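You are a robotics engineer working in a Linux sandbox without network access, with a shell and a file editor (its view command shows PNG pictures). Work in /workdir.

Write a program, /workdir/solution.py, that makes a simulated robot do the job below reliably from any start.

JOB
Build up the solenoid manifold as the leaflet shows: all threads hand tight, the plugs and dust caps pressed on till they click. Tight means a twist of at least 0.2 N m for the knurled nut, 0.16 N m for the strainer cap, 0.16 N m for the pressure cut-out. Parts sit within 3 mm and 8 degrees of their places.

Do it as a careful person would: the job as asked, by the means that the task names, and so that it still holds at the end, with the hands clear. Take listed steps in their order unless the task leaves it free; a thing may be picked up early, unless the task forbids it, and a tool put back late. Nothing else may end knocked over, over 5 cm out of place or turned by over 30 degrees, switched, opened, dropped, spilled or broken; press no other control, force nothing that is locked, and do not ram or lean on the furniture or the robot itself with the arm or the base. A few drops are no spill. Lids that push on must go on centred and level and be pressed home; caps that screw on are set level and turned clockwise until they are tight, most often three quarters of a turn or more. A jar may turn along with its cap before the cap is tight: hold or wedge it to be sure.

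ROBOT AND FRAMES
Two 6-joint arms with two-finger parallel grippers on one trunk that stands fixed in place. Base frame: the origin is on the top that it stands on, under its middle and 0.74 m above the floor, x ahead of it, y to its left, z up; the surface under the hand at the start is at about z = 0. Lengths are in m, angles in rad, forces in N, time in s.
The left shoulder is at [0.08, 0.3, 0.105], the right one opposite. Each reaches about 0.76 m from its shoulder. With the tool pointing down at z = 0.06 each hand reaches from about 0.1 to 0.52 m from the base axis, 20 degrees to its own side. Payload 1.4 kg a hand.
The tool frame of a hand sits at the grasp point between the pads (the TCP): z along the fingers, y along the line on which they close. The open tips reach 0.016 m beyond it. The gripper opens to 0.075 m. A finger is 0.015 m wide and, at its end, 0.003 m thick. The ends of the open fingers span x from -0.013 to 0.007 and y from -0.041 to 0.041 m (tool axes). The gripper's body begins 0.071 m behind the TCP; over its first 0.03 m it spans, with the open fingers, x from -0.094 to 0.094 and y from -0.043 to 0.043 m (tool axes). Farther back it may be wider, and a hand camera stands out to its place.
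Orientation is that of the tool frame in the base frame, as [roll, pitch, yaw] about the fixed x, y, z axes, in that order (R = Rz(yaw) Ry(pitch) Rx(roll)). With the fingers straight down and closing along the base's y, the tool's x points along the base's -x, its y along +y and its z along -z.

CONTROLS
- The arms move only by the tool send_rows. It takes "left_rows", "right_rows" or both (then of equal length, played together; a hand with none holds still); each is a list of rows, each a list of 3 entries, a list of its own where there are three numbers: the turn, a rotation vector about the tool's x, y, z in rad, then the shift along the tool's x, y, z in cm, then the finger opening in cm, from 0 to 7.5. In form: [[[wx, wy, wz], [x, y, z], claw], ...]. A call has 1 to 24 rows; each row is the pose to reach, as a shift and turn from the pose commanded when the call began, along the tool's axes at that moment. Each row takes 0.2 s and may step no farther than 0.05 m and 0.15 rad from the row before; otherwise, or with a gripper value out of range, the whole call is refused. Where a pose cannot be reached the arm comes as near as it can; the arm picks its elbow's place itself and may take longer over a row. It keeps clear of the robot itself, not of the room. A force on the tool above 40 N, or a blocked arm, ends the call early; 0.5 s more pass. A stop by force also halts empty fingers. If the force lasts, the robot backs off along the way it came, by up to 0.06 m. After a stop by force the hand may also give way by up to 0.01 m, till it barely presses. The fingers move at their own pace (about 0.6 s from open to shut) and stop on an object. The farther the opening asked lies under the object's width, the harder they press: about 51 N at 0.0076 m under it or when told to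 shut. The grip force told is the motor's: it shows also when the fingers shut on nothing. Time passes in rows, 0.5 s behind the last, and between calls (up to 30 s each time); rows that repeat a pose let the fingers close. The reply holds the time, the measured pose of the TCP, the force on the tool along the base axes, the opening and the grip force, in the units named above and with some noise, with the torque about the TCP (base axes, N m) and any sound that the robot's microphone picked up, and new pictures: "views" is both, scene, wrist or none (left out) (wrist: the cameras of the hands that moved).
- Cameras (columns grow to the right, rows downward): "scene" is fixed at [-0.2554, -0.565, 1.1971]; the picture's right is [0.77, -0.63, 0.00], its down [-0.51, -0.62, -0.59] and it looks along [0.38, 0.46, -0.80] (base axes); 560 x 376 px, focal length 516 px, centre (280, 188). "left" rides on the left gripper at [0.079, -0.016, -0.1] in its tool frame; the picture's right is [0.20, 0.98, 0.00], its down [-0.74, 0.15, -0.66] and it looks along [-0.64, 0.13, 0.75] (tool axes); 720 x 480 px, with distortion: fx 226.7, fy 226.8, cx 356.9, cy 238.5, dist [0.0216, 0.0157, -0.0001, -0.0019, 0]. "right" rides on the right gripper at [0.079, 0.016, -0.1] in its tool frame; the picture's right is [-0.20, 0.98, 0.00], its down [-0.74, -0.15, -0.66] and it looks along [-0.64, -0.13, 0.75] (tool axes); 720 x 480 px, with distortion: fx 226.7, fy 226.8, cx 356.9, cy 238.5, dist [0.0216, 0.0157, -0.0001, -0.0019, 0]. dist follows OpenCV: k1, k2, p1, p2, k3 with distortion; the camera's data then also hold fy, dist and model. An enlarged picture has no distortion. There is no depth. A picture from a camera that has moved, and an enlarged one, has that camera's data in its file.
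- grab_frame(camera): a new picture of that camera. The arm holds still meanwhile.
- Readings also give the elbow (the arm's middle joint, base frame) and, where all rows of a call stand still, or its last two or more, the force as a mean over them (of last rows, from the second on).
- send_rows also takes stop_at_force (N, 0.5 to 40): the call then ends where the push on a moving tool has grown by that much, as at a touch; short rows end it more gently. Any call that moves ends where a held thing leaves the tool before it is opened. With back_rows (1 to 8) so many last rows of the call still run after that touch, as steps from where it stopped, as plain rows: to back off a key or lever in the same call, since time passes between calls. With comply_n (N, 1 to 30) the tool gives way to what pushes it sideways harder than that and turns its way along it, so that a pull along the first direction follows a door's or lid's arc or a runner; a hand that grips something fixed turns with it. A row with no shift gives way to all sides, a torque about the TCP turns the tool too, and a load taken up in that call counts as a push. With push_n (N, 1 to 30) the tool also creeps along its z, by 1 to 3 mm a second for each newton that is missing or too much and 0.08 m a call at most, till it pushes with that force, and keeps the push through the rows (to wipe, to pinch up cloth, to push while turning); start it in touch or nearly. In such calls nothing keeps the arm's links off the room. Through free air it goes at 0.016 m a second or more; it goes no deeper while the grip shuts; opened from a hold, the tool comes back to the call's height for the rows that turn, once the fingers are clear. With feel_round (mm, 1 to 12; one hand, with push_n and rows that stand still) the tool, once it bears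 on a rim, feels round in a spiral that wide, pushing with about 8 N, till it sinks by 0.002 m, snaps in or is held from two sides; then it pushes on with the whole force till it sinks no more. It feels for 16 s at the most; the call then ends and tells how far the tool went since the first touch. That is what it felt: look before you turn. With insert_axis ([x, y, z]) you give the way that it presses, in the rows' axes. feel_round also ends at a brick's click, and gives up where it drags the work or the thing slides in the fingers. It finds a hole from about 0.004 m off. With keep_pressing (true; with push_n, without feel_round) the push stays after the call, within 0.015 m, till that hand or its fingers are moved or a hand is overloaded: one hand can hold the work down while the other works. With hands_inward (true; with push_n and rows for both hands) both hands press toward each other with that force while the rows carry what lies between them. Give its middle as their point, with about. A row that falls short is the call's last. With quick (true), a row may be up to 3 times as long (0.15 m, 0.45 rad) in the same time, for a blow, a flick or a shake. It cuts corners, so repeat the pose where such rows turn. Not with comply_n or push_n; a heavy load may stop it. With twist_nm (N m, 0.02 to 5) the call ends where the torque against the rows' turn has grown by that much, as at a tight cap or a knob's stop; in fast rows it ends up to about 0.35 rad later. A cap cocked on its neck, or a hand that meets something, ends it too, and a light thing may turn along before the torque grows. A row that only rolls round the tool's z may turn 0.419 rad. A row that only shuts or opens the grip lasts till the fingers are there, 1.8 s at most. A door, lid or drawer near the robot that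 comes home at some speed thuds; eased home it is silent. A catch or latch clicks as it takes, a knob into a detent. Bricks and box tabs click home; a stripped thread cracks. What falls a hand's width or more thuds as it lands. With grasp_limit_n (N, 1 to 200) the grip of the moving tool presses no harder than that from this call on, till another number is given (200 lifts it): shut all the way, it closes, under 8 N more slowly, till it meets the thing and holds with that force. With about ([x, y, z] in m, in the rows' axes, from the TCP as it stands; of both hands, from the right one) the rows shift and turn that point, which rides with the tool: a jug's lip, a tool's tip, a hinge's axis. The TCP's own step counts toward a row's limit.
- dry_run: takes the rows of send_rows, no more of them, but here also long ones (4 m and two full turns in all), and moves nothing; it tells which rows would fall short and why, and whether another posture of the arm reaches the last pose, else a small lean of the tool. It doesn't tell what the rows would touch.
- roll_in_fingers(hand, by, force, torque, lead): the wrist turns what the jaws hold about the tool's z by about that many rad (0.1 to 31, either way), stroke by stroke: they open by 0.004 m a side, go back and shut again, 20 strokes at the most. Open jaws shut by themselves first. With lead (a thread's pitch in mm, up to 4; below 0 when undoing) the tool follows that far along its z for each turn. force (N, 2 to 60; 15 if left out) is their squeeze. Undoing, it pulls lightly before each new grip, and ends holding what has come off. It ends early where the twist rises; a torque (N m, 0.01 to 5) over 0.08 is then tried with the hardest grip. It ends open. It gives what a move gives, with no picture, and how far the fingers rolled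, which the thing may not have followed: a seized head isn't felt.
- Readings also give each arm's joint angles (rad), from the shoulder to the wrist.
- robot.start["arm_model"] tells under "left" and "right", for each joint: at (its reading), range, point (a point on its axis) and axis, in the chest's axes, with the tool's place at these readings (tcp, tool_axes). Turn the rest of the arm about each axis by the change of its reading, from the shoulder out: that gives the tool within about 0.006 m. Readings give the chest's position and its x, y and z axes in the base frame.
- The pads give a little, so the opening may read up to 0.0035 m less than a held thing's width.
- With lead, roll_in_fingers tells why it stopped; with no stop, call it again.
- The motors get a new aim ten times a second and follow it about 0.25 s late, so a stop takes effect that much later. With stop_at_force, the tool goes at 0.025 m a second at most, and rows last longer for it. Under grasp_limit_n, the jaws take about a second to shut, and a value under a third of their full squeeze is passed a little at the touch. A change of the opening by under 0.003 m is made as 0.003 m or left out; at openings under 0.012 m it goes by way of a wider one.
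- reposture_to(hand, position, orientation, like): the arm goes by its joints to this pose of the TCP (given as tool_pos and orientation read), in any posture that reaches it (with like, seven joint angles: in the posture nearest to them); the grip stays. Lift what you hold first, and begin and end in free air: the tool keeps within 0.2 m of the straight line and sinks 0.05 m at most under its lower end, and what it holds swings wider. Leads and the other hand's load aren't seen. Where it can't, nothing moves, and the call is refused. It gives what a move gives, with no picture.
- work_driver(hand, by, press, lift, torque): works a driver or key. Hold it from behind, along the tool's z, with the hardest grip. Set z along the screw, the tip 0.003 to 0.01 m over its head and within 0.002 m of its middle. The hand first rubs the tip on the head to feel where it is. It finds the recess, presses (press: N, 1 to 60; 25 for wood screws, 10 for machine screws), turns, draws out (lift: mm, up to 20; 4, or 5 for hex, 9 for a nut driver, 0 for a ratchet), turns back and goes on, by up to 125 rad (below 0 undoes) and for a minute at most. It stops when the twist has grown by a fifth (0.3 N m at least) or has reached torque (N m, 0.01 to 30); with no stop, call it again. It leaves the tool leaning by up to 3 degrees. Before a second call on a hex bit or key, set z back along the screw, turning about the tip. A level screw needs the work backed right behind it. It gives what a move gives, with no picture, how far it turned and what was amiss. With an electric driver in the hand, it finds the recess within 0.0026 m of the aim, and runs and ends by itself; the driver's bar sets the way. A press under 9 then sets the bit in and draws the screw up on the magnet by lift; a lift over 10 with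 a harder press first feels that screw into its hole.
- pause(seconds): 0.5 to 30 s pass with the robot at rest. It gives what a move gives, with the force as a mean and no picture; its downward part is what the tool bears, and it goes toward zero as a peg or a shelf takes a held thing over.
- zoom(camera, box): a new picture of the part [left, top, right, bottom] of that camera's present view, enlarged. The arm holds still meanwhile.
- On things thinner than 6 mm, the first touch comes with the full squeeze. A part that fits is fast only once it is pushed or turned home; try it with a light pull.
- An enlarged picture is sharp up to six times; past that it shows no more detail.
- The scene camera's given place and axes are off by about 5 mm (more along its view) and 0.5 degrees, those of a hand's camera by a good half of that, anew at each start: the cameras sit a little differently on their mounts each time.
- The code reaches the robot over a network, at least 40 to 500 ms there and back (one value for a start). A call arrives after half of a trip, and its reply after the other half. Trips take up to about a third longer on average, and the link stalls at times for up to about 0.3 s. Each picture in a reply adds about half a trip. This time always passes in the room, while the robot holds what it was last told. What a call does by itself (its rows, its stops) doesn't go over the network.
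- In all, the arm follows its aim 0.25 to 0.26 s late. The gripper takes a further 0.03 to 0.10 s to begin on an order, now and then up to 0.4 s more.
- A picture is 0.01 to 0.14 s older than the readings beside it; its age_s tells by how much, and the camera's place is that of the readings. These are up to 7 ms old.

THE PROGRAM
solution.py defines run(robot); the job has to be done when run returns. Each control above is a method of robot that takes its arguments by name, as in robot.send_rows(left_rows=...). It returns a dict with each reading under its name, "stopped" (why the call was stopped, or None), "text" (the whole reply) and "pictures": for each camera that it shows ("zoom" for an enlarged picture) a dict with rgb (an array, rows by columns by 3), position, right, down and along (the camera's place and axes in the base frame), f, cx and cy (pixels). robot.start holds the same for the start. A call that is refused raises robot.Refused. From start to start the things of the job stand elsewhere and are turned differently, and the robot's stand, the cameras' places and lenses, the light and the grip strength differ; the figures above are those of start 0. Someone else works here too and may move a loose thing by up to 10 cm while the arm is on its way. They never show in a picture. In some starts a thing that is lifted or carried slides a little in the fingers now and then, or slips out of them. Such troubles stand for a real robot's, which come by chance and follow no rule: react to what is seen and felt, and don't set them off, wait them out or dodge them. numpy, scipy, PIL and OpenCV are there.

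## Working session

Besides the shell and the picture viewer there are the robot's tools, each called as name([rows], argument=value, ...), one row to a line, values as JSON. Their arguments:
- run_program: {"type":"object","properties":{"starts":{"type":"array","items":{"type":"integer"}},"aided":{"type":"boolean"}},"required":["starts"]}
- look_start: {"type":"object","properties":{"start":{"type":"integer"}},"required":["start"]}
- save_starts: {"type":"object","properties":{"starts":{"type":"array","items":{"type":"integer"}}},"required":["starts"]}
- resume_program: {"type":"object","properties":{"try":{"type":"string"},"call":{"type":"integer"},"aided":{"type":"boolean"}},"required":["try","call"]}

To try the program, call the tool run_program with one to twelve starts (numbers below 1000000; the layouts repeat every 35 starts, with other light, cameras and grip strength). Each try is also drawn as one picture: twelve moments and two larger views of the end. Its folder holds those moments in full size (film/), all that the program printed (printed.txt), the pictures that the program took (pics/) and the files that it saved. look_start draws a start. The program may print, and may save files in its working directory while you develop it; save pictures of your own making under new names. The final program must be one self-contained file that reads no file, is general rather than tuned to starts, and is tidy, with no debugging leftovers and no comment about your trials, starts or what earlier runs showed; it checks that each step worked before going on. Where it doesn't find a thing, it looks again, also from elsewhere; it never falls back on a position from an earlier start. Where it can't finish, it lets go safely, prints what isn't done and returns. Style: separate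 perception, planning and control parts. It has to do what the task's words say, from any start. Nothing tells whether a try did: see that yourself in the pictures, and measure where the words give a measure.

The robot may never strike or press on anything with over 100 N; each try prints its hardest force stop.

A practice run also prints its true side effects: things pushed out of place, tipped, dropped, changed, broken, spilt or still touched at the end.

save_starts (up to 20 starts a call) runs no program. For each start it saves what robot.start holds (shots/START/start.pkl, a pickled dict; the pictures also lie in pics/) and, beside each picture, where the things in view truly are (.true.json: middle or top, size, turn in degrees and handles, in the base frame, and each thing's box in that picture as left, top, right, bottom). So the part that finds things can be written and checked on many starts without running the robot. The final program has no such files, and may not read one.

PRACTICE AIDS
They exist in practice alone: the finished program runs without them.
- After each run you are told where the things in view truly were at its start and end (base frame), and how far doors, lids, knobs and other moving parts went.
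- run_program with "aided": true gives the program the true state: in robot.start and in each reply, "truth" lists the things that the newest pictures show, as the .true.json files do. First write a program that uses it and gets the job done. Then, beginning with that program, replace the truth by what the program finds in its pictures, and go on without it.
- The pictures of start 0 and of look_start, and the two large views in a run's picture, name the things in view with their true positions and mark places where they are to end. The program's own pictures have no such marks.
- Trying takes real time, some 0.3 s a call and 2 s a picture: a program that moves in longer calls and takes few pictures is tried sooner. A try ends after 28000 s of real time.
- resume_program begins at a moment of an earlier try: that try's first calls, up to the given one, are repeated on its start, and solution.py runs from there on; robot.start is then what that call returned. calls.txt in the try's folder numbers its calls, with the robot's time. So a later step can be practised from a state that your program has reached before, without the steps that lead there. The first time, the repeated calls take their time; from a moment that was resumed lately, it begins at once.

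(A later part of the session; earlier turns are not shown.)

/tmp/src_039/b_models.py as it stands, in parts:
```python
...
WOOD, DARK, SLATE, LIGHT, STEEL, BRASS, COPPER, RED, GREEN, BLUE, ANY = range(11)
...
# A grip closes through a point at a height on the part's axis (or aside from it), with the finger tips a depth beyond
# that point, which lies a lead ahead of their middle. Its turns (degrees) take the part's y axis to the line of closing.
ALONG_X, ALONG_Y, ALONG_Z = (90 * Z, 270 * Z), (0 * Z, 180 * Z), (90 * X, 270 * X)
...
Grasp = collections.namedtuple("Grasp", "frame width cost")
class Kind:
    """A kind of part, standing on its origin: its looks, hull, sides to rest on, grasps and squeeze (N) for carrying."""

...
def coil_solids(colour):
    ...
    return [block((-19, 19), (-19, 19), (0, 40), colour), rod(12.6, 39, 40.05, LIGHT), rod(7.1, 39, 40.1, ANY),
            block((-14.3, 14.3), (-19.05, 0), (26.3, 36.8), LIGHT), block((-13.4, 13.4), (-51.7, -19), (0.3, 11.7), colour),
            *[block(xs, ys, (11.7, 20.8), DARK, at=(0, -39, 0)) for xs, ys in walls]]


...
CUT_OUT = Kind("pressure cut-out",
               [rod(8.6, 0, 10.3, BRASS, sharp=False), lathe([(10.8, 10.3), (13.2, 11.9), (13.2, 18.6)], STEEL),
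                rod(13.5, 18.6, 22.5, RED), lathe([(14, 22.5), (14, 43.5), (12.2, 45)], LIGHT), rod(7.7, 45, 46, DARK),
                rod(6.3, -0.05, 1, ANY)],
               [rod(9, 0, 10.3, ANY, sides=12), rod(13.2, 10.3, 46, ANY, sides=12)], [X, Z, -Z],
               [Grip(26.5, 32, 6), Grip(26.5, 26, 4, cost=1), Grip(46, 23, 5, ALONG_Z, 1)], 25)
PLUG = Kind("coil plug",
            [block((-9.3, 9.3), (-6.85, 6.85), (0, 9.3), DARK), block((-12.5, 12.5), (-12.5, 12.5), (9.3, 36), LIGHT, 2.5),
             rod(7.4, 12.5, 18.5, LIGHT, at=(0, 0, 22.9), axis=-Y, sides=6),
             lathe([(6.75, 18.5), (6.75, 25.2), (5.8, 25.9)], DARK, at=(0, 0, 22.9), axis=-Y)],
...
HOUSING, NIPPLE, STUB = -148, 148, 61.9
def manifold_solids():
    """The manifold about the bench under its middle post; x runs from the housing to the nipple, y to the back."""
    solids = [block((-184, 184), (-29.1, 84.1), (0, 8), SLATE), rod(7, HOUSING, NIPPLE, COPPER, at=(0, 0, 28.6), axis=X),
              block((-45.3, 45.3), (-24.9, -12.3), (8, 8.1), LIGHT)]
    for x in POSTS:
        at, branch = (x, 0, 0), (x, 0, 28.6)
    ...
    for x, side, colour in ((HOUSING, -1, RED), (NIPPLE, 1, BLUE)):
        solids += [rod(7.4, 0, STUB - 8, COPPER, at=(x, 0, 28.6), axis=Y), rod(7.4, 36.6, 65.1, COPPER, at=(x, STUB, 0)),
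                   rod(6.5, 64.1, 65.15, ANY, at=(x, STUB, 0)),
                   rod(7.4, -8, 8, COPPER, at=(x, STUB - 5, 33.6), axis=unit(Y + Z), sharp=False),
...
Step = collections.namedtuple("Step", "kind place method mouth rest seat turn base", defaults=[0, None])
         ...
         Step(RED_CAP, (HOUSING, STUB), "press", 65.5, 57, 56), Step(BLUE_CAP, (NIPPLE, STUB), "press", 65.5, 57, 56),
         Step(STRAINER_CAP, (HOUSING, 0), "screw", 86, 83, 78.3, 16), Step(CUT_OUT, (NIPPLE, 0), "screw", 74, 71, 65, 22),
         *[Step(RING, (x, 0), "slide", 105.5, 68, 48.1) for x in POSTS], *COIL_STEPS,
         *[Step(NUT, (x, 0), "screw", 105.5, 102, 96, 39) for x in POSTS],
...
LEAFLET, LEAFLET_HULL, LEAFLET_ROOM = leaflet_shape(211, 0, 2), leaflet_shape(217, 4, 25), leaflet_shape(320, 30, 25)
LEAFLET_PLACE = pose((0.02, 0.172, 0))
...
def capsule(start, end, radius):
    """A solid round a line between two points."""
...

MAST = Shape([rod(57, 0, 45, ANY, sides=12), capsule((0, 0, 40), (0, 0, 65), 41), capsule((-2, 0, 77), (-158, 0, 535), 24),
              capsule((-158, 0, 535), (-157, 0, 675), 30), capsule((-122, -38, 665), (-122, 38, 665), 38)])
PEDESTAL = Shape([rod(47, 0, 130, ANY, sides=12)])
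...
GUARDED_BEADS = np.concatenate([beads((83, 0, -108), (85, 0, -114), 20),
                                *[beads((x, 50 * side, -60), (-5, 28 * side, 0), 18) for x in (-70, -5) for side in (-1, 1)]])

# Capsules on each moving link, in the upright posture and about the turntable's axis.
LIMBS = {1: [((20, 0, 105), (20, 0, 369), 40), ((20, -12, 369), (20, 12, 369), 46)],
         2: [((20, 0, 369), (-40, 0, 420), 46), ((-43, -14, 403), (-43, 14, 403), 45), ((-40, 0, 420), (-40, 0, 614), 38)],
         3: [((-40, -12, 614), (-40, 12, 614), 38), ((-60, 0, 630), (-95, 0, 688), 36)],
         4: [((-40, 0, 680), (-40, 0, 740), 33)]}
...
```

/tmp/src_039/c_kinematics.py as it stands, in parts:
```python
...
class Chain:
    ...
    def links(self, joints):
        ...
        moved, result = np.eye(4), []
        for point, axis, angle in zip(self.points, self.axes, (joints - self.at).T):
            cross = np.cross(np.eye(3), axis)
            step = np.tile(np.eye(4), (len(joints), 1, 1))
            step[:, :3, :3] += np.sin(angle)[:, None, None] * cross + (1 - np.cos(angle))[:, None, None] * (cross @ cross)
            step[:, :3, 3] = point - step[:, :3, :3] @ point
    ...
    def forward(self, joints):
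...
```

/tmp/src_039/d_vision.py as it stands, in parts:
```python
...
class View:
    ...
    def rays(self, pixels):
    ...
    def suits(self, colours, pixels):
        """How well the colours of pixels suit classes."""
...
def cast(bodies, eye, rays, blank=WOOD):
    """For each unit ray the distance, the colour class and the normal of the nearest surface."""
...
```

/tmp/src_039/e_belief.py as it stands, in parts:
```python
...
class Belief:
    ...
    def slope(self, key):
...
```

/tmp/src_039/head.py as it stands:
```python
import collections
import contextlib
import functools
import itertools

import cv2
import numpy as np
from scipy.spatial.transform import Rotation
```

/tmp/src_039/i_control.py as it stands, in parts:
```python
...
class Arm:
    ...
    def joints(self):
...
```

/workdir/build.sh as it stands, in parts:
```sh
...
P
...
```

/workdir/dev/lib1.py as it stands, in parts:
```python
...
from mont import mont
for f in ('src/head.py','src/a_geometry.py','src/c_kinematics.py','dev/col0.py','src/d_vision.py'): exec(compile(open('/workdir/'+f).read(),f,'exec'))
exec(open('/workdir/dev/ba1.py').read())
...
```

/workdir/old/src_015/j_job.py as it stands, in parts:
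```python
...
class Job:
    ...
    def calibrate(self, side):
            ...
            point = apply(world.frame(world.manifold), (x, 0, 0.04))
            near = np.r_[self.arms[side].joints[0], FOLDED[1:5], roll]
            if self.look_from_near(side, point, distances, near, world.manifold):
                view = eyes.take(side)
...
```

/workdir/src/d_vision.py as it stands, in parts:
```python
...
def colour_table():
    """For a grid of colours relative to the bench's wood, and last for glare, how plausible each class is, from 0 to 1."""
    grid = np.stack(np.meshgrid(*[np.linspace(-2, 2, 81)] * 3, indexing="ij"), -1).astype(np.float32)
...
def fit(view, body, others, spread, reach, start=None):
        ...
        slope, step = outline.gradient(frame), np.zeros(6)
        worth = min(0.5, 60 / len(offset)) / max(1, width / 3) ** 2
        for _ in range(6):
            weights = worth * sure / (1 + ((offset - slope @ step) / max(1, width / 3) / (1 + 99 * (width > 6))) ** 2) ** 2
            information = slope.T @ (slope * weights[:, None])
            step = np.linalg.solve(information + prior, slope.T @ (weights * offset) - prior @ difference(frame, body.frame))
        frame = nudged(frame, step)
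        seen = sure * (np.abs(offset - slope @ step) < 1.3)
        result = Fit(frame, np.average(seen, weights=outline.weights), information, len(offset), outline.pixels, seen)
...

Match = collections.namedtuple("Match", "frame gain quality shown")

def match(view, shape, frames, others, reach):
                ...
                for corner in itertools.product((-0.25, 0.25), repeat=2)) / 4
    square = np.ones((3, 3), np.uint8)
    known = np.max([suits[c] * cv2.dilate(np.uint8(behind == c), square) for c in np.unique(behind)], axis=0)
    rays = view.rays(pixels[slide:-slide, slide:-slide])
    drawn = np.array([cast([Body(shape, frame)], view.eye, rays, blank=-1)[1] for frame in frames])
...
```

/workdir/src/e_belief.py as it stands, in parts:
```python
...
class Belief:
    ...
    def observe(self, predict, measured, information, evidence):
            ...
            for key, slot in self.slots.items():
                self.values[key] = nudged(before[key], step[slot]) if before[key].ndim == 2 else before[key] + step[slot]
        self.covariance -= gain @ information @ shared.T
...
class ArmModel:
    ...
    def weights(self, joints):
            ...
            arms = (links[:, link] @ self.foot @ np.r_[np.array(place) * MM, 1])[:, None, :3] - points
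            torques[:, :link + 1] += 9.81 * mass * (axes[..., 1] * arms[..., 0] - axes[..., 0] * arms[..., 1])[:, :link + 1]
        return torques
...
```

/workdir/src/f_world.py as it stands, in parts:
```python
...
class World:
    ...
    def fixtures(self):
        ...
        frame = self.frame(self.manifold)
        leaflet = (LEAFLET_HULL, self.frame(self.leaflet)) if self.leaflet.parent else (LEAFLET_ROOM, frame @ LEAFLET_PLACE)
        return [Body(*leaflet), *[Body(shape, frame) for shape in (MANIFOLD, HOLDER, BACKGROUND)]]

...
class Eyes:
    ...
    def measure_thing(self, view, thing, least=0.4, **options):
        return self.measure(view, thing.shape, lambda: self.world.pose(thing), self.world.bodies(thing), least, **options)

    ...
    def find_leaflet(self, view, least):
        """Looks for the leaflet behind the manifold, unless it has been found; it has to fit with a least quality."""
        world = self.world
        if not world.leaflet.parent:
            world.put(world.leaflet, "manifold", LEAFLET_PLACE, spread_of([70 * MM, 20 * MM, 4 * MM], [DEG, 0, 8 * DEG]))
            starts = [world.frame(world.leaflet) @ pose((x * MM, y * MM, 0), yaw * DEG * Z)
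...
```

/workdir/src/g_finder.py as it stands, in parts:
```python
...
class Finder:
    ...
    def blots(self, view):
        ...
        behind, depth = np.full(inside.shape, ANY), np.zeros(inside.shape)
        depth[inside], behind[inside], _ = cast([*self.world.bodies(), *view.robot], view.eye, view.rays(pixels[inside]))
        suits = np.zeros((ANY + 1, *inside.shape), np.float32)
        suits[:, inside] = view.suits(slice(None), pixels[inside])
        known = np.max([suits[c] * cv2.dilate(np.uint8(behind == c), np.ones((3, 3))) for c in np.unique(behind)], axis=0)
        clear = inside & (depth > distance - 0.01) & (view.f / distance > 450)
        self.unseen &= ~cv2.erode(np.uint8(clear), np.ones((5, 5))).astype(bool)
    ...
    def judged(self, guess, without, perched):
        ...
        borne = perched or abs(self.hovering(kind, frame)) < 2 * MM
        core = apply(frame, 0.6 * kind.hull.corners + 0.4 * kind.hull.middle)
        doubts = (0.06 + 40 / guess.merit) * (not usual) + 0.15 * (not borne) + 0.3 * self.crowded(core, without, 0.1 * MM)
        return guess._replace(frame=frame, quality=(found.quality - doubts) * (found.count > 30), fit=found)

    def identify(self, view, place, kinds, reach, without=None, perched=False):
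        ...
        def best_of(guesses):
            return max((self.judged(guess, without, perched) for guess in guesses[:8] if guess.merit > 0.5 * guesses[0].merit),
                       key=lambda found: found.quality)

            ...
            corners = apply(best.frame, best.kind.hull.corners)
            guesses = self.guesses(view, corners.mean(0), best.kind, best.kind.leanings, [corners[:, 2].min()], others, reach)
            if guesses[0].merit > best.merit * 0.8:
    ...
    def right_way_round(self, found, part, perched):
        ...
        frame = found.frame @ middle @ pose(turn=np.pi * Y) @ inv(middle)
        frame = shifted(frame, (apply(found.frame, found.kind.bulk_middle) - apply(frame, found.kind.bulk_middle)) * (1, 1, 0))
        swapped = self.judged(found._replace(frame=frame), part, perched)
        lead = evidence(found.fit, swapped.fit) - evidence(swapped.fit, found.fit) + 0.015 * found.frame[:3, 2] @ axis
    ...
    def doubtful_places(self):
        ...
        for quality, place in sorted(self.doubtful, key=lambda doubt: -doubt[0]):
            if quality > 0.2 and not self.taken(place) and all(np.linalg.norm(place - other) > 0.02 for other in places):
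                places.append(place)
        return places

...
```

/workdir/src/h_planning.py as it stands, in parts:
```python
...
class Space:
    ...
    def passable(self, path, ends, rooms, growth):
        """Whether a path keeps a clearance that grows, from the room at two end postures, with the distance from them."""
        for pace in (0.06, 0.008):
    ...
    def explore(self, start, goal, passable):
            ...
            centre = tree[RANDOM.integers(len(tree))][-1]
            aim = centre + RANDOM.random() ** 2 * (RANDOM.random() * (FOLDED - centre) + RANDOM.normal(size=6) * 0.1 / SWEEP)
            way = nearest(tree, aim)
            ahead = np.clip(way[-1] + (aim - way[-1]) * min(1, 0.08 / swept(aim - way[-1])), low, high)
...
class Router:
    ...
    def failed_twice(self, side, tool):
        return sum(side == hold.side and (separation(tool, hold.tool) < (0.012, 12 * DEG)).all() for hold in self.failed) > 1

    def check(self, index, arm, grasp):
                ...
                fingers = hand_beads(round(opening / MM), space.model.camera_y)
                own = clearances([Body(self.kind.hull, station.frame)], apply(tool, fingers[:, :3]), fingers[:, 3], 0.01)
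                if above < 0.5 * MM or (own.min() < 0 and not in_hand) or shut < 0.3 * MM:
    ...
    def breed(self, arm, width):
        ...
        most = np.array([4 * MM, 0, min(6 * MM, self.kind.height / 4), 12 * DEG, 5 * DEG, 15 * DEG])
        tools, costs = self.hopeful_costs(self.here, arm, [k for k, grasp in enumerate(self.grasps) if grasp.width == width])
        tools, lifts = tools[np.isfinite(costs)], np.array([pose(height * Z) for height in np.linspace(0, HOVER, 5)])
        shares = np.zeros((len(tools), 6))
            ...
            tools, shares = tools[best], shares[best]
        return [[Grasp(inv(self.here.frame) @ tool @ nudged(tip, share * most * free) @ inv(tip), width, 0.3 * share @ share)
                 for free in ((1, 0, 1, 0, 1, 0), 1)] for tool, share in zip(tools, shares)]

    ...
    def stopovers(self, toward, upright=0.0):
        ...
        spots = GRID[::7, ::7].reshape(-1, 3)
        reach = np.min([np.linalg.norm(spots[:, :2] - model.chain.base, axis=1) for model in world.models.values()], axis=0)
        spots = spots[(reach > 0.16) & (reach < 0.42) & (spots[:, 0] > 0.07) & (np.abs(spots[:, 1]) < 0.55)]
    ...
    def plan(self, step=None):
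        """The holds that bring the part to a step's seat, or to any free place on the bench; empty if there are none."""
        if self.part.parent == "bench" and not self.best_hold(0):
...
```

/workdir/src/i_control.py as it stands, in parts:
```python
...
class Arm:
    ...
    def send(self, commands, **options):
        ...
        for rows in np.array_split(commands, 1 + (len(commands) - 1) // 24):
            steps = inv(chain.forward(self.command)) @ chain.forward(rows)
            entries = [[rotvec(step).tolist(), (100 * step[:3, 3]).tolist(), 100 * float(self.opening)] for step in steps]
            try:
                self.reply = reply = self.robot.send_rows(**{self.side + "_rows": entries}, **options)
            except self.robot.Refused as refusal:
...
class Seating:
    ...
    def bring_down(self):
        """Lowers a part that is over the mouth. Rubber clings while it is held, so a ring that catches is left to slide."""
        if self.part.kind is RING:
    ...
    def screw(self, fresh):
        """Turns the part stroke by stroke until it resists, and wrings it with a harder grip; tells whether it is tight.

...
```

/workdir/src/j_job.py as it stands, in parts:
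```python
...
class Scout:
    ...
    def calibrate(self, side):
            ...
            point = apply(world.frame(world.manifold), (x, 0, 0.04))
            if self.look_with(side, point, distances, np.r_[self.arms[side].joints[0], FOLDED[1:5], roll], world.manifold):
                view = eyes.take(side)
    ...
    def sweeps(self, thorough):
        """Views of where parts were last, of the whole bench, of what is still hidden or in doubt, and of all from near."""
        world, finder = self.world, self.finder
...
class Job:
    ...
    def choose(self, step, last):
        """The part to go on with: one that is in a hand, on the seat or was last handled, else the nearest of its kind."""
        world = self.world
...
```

```bash
cd /workdir && python3 - <<'E'
import sys; sys.path.insert(0,'tools')
from sub import *
b='src/b_models.py'
sub(b,'''# that point, which lies a lead ahead of their middle. Its turns (degrees) take the part's y axis to the line of closing.''',
'''# that point, which lies a lead ahead of their middle. Its turns (degrees) take the part's y axis to the closing line.''')
sub(b,'''"""A kind of part, standing on its origin: its looks, hull, sides to rest on, grasps and squeeze (N) for carrying."""''',
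'''"""A kind of part, standing on its origin: its looks, hull, sides to rest on, grasps and carrying squeeze (N)."""''')
sub(b,'''            block((-14.3, 14.3), (-19.05, 0), (26.3, 36.8), LIGHT), block((-13.4, 13.4), (-51.7, -19), (0.3, 11.7), colour),
''','''            block((-14.3, 14.3), (-19.05, 0), (26.3, 36.8), LIGHT),
            block((-13.4, 13.4), (-51.7, -19), (0.3, 11.7), colour),
''')
sub(b,'''(0, 9.3), DARK), block((-12.5, 12.5), (-12.5, 12.5), (9.3, 36), LIGHT, 2.5),''','''(0, 9.3), DARK),
             block((-12.5, 12.5), (-12.5, 12.5), (9.3, 36), LIGHT, 2.5),''')
sub(b,'''    solids = [block((-184, 184), (-29.1, 84.1), (0, 8), SLATE), rod(7, HOUSING, NIPPLE, COPPER, at=(0, 0, 28.6), axis=X),
''','''    solids = [block((-184, 184), (-29.1, 84.1), (0, 8), SLATE),
              rod(7, HOUSING, NIPPLE, COPPER, at=(0, 0, 28.6), axis=X),
''')
sub(b,'''at=(x, 0, 28.6), axis=Y), rod(7.4, 36.6, 65.1, COPPER, at=(x, STUB, 0)),
                   rod(6.5,''','''at=(x, 0, 28.6), axis=Y),
                   rod(7.4, 36.6, 65.1, COPPER, at=(x, STUB, 0)), rod(6.5,''')
sub(b,'''86, 83, 78.3, 16), Step(CUT_OUT''','''86, 83, 78.3, 16),
         Step(CUT_OUT''')
sub(b,'''41), capsule((-2, 0, 77), (-158, 0, 535), 24),
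              capsule((-158, 0, 535), (-157, 0, 675), 30), capsule((-122''','''41),
              capsule((-2, 0, 77), (-158, 0, 535), 24), capsule((-158, 0, 535), (-157, 0, 675), 30),
              capsule((-122''')
sub(b,'''(-5, 28 * side, 0), 18) for x in (-70, -5)''','''(-5, 28 * side, 0), 18)
                                  for x in (-70, -5)''')
sub(b,'''(-43, 14, 403), 45), ((-40, 0, 420)''','''(-43, 14, 403), 45),
             ((-40, 0, 420)''')
sub('src/c_kinematics.py','''            step[:, :3, :3] += np.sin(angle)[:, None, None] * cross + (1 - np.cos(angle))[:, None, None] * (cross @ cross)''',
'''            step[:, :3, :3] += np.sin(angle) * cross + (1 - np.cos(angle)) * (cross @ cross)''')
sub('src/c_kinematics.py','''(joints - self.at).T):''','''(joints - self.at).T[..., None, None]):''')
d='src/d_vision.py'
sub(d,'''"""For a grid of colours relative to the bench's wood, and last for glare, how plausible each class is, from 0 to 1."""''',
'''"""For a grid of colours relative to the bench's wood, and last for glare, how plausible (0 to 1) each class is."""''')
sub(d,'''        worth = min(0.5, 60 / len(offset)) / max(1, width / 3) ** 2
        for _ in range(6):
            weights = worth * sure / (1 + ((offset - slope @ step) / max(1, width / 3) / (1 + 99 * (width > 6))) ** 2) ** 2
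            information = slope.T @ (slope * weights[:, None])
            step = np.linalg.solve(information + prior, slope.T @ (weights * offset) - prior @ difference(frame, body.frame))
''','''        worth = min(0.5, 60 / len(offset)) / max(1, width / 3) ** 2
        outlying, pull = max(1, width / 3) * (100 if width > 6 else 1), prior @ difference(frame, body.frame)
        for _ in range(6):
            weights = worth * sure / (1 + ((offset - slope @ step) / outlying) ** 2) ** 2
            information = slope.T @ (slope * weights[:, None])
            step = np.linalg.solve(information + prior, slope.T @ (weights * offset) - pull)
''')
e='src/e_belief.py'
sub(e,'''                self.values[key] = nudged(before[key], step[slot]) if before[key].ndim == 2 else before[key] + step[slot]''',
'''                self.values[key] = (nudged if before[key].ndim == 2 else np.add)(before[key], step[slot])''')
sub(e,'''            torques[:, :link + 1] += 9.81 * mass * (axes[..., 1] * arms[..., 0] - axes[..., 0] * arms[..., 1])[:, :link + 1]''',
'''            levers = axes[..., 1] * arms[..., 0] - axes[..., 0] * arms[..., 1]
            torques[:, :link + 1] += 9.81 * mass * levers[:, :link + 1]''')
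f='src/f_world.py'
sub(f,'''        leaflet = (LEAFLET_HULL, self.frame(self.leaflet)) if self.leaflet.parent else (LEAFLET_ROOM, frame @ LEAFLET_PLACE)
        return [Body(*leaflet), *[''','''        leaflet = (Body(LEAFLET_HULL, self.frame(self.leaflet)) if self.leaflet.parent
                   else Body(LEAFLET_ROOM, frame @ LEAFLET_PLACE))
        return [leaflet, *[''')
sub(f,'''        return self.measure(view, thing.shape, lambda: self.world.pose(thing), self.world.bodies(thing), least, **options)''',
'''        world = self.world
        return self.measure(view, thing.shape, lambda: world.pose(thing), world.bodies(thing), least, **options)''')
sub(f,'''            world.put(world.leaflet, "manifold", LEAFLET_PLACE, spread_of([70 * MM, 20 * MM, 4 * MM], [DEG, 0, 8 * DEG]))''',
'''            world.put(world.leaflet, "manifold", LEAFLET_PLACE, spread_of([0.07, 0.02, 0.004], [DEG, 0, 8 * DEG]))''')
g='src/g_finder.py'
sub(g,'''        depth[inside], behind[inside], _ = cast([*self.world.bodies(), *view.robot], view.eye, view.rays(pixels[inside]))''',
'''        depth[inside], behind[inside], _ = cast(self.world.bodies() + view.robot, view.eye, view.rays(pixels[inside]))''')
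sub(g,'''        known = np.max([suits[c] * cv2.dilate(np.uint8(behind == c), np.ones((3, 3))) for c in np.unique(behind)], axis=0)
''','''        known = explained(suits, behind)
''')
sub(d,'''    square = np.ones((3, 3), np.uint8)
    known = np.max([suits[c] * cv2.dilate(np.uint8(behind == c), square) for c in np.unique(behind)], axis=0)
''','''    known, square = explained(suits, behind), np.ones((3, 3))
''')
sub(d,'''Match = collections.namedtuple''','''def explained(suits, expected):
    """For each cell of a grid, how well its colour suits a class that is expected in it or next to it."""
    return np.max([suits[c] * cv2.dilate(np.uint8(expected == c), np.ones((3, 3))) for c in np.unique(expected)], 0)


Match = collections.namedtuple''')
sub(g,'''        core = apply(frame, 0.6 * kind.hull.corners + 0.4 * kind.hull.middle)
        doubts = (0.06 + 40 / guess.merit) * (not usual) + 0.15 * (not borne) + 0.3 * self.crowded(core, without, 0.1 * MM)
''','''        clashing = self.crowded(apply(frame, 0.6 * kind.hull.corners + 0.4 * kind.hull.middle), without, 0.1 * MM)
        doubts = (0.06 + 40 / guess.merit) * (not usual) + 0.15 * (not borne) + 0.3 * clashing
''')
sub(g,'''            return max((self.judged(guess, without, perched) for guess in guesses[:8] if guess.merit > 0.5 * guesses[0].merit),
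                       key=lambda found: found.quality)''','''            likely = [guess for guess in guesses[:8] if guess.merit > 0.5 * guesses[0].merit]
            return max((self.judged(guess, without, perched) for guess in likely), key=lambda found: found.quality)''')
sub(g,'''            guesses = self.guesses(view, corners.mean(0), best.kind, best.kind.leanings, [corners[:, 2].min()], others, reach)''',
'''            levels = [corners[:, 2].min()]
            guesses = self.guesses(view, corners.mean(0), best.kind, best.kind.leanings, levels, others, reach)''')
sub(g,'''        frame = shifted(frame, (apply(found.frame, found.kind.bulk_middle) - apply(frame, found.kind.bulk_middle)) * (1, 1, 0))
        swapped = self.judged(found._replace(frame=frame), part, perched)''','''        shift = apply(found.frame, found.kind.bulk_middle) - apply(frame, found.kind.bulk_middle)
        swapped = self.judged(found._replace(frame=shifted(frame, shift * (1, 1, 0))), part, perched)''')
sub(g,'''            if quality > 0.2 and not self.taken(place) and all(np.linalg.norm(place - other) > 0.02 for other in places):
                places.append(place)
        return places''','''            if quality > 0.2 and all(np.linalg.norm(place - other) > 0.02 for other in places):
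                places.append(place)
        return [place for place in places if not self.taken(place)]''')
h='src/h_planning.py'
sub(h,'''"""Whether a path keeps a clearance that grows, from the room at two end postures, with the distance from them."""''',
'''"""Whether a path keeps a clearance that grows, from the room at its two ends, with the distance from them."""''')
sub(h,'''            aim = centre + RANDOM.random() ** 2 * (RANDOM.random() * (FOLDED - centre) + RANDOM.normal(size=6) * 0.1 / SWEEP)
''','''            stride = RANDOM.random() * (FOLDED - centre) + RANDOM.normal(size=6) * 0.1 / SWEEP
            aim = centre + RANDOM.random() ** 2 * stride
''')
sub(h,'''        return sum(side == hold.side and (separation(tool, hold.tool) < (0.012, 12 * DEG)).all() for hold in self.failed) > 1''',
'''        tools = [hold.tool for hold in self.failed if hold.side == side]
        return sum((separation(tool, other) < (0.012, 12 * DEG)).all() for other in tools) > 1''')
sub(h,'''                own = clearances([Body(self.kind.hull, station.frame)], apply(tool, fingers[:, :3]), fingers[:, 3], 0.01)''',
'''                own = clearances([Body(self.kind.hull, inv(tool) @ station.frame)], fingers[:, :3], fingers[:, 3], 0.01)''')
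sub(h,'''        tools, costs = self.hopeful_costs(self.here, arm, [k for k, grasp in enumerate(self.grasps) if grasp.width == width])
''','''        wide = [k for k, grasp in enumerate(self.grasps) if grasp.width == width]
        tools, costs = self.hopeful_costs(self.here, arm, wide)
''')
sub(h,'''        return [[Grasp(inv(self.here.frame) @ tool @ nudged(tip, share * most * free) @ inv(tip), width, 0.3 * share @ share)
                 for free in ((1, 0, 1, 0, 1, 0), 1)] for tool, share in zip(tools, shares)]''',
'''        return [[Grasp(frame @ nudged(tip, share * most * free) @ inv(tip), width, 0.3 * share @ share)
                 for free in ((1, 0, 1, 0, 1, 0), 1)] for frame, share in zip(inv(self.here.frame) @ tools, shares)]''')
sub(h,'''        reach = np.min([np.linalg.norm(spots[:, :2] - model.chain.base, axis=1) for model in world.models.values()], axis=0)''',
'''        reach = np.min([np.linalg.norm(spots[:, :2] - model.chain.base, axis=1) for model in world.models.values()], 0)''')
sub(h,'''"""The holds that bring the part to a step's seat, or to any free place on the bench; empty if there are none."""''',
'''"""The holds that bring the part to a step's seat, or to any free place on the bench; empty if none do."""''')
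i='src/i_control.py'
sub(i,'''            steps = inv(chain.forward(self.command)) @ chain.forward(rows)
            entries = [[rotvec(step).tolist(), (100 * step[:3, 3]).tolist(), 100 * float(self.opening)] for step in steps]
''','''            entries = [[rotvec(step).tolist(), (100 * step[:3, 3]).tolist(), 100 * float(self.opening)]
                       for step in inv(chain.forward(self.command)) @ chain.forward(rows)]
''')
sub(i,'''"""Lowers a part that is over the mouth. Rubber clings while it is held, so a ring that catches is left to slide."""''',
'''"""Lowers a part that is over the mouth. Rubber clings while held, so a ring that catches is left to slide."""''')
sub(i,'''"""Turns the part stroke by stroke until it resists, and wrings it with a harder grip; tells whether it is tight.''',
'''"""Turns the part in strokes until it resists, and wrings it with a harder grip; tells whether it is tight.''')
j='src/j_job.py'
sub(j,'''            if self.look_with(side, point, distances, np.r_[self.arms[side].joints[0], FOLDED[1:5], roll], world.manifold):''',
'''            near = np.r_[self.arms[side].joints[0], FOLDED[1:5], roll]
            if self.look_with(side, point, distances, near, world.manifold):''')
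sub(j,'''"""Views of where parts were last, of the whole bench, of what is still hidden or in doubt, and of all from near."""''',
'''"""Views of where parts were last, of the whole bench, of what is hidden or in doubt, and of all from near."""''')
sub(j,'''"""The part to go on with: one that is in a hand, on the seat or was last handled, else the nearest of its kind."""''',
'''"""The part to go on with: one that is in a hand, on the seat or last handled, else the nearest of its kind."""''')
E
./build.sh && awk 'length>120{print substr(FILENAME,5,1) FNR":"$0}' src/*.py; python3 tools/flakes.py solution.py | grep -v "unused local"; python3 dev/confirm_test.py 039 140:60,85 2>&1 | tail -5; cat dev/subset.py
```

```text
2687 solution.py
unused globals ['NUT']
   ev 0.010 q0.55 n539   ev -0.008 q0.45 n495
 140 60 coil plug [1. 0. 0.] m385 q0.55 was 0.55 raw 0.55 left [356.4  45.9  20.5]
   ev 0.004 q0.47 n574   ev -0.005 q0.45 n508
 140 85 coil plug [1. 0. 0.] m394 q0.47 was 0.47 raw 0.47 left [353.8  47.5  20.5]
def _subset(self):
    self.scout.prepare(); w = self.world
    for k in range(10):
        RING.squeeze = (1.5, 3.5)[k % 2]; say("#### SQUEEZE", RING.squeeze)
        rings = [p for p in w.loose(np.array([0.25, 0, 0])) if p.kind is RING]
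        if rings: self.handler.failed_holds = []; self.handler.clear(rings[0])
    for k in (5, 6, 7):
        self.do(STEPS[k])
Job.build = _subset
Job.finish = lambda self: None
```

```bash
cd /workdir && ./build.sh dev/logging_layer.py && df -h /workdir | tail -1
```

```text
2780 solution.py
/dev/vda        252G   13G   69G  15% /
```

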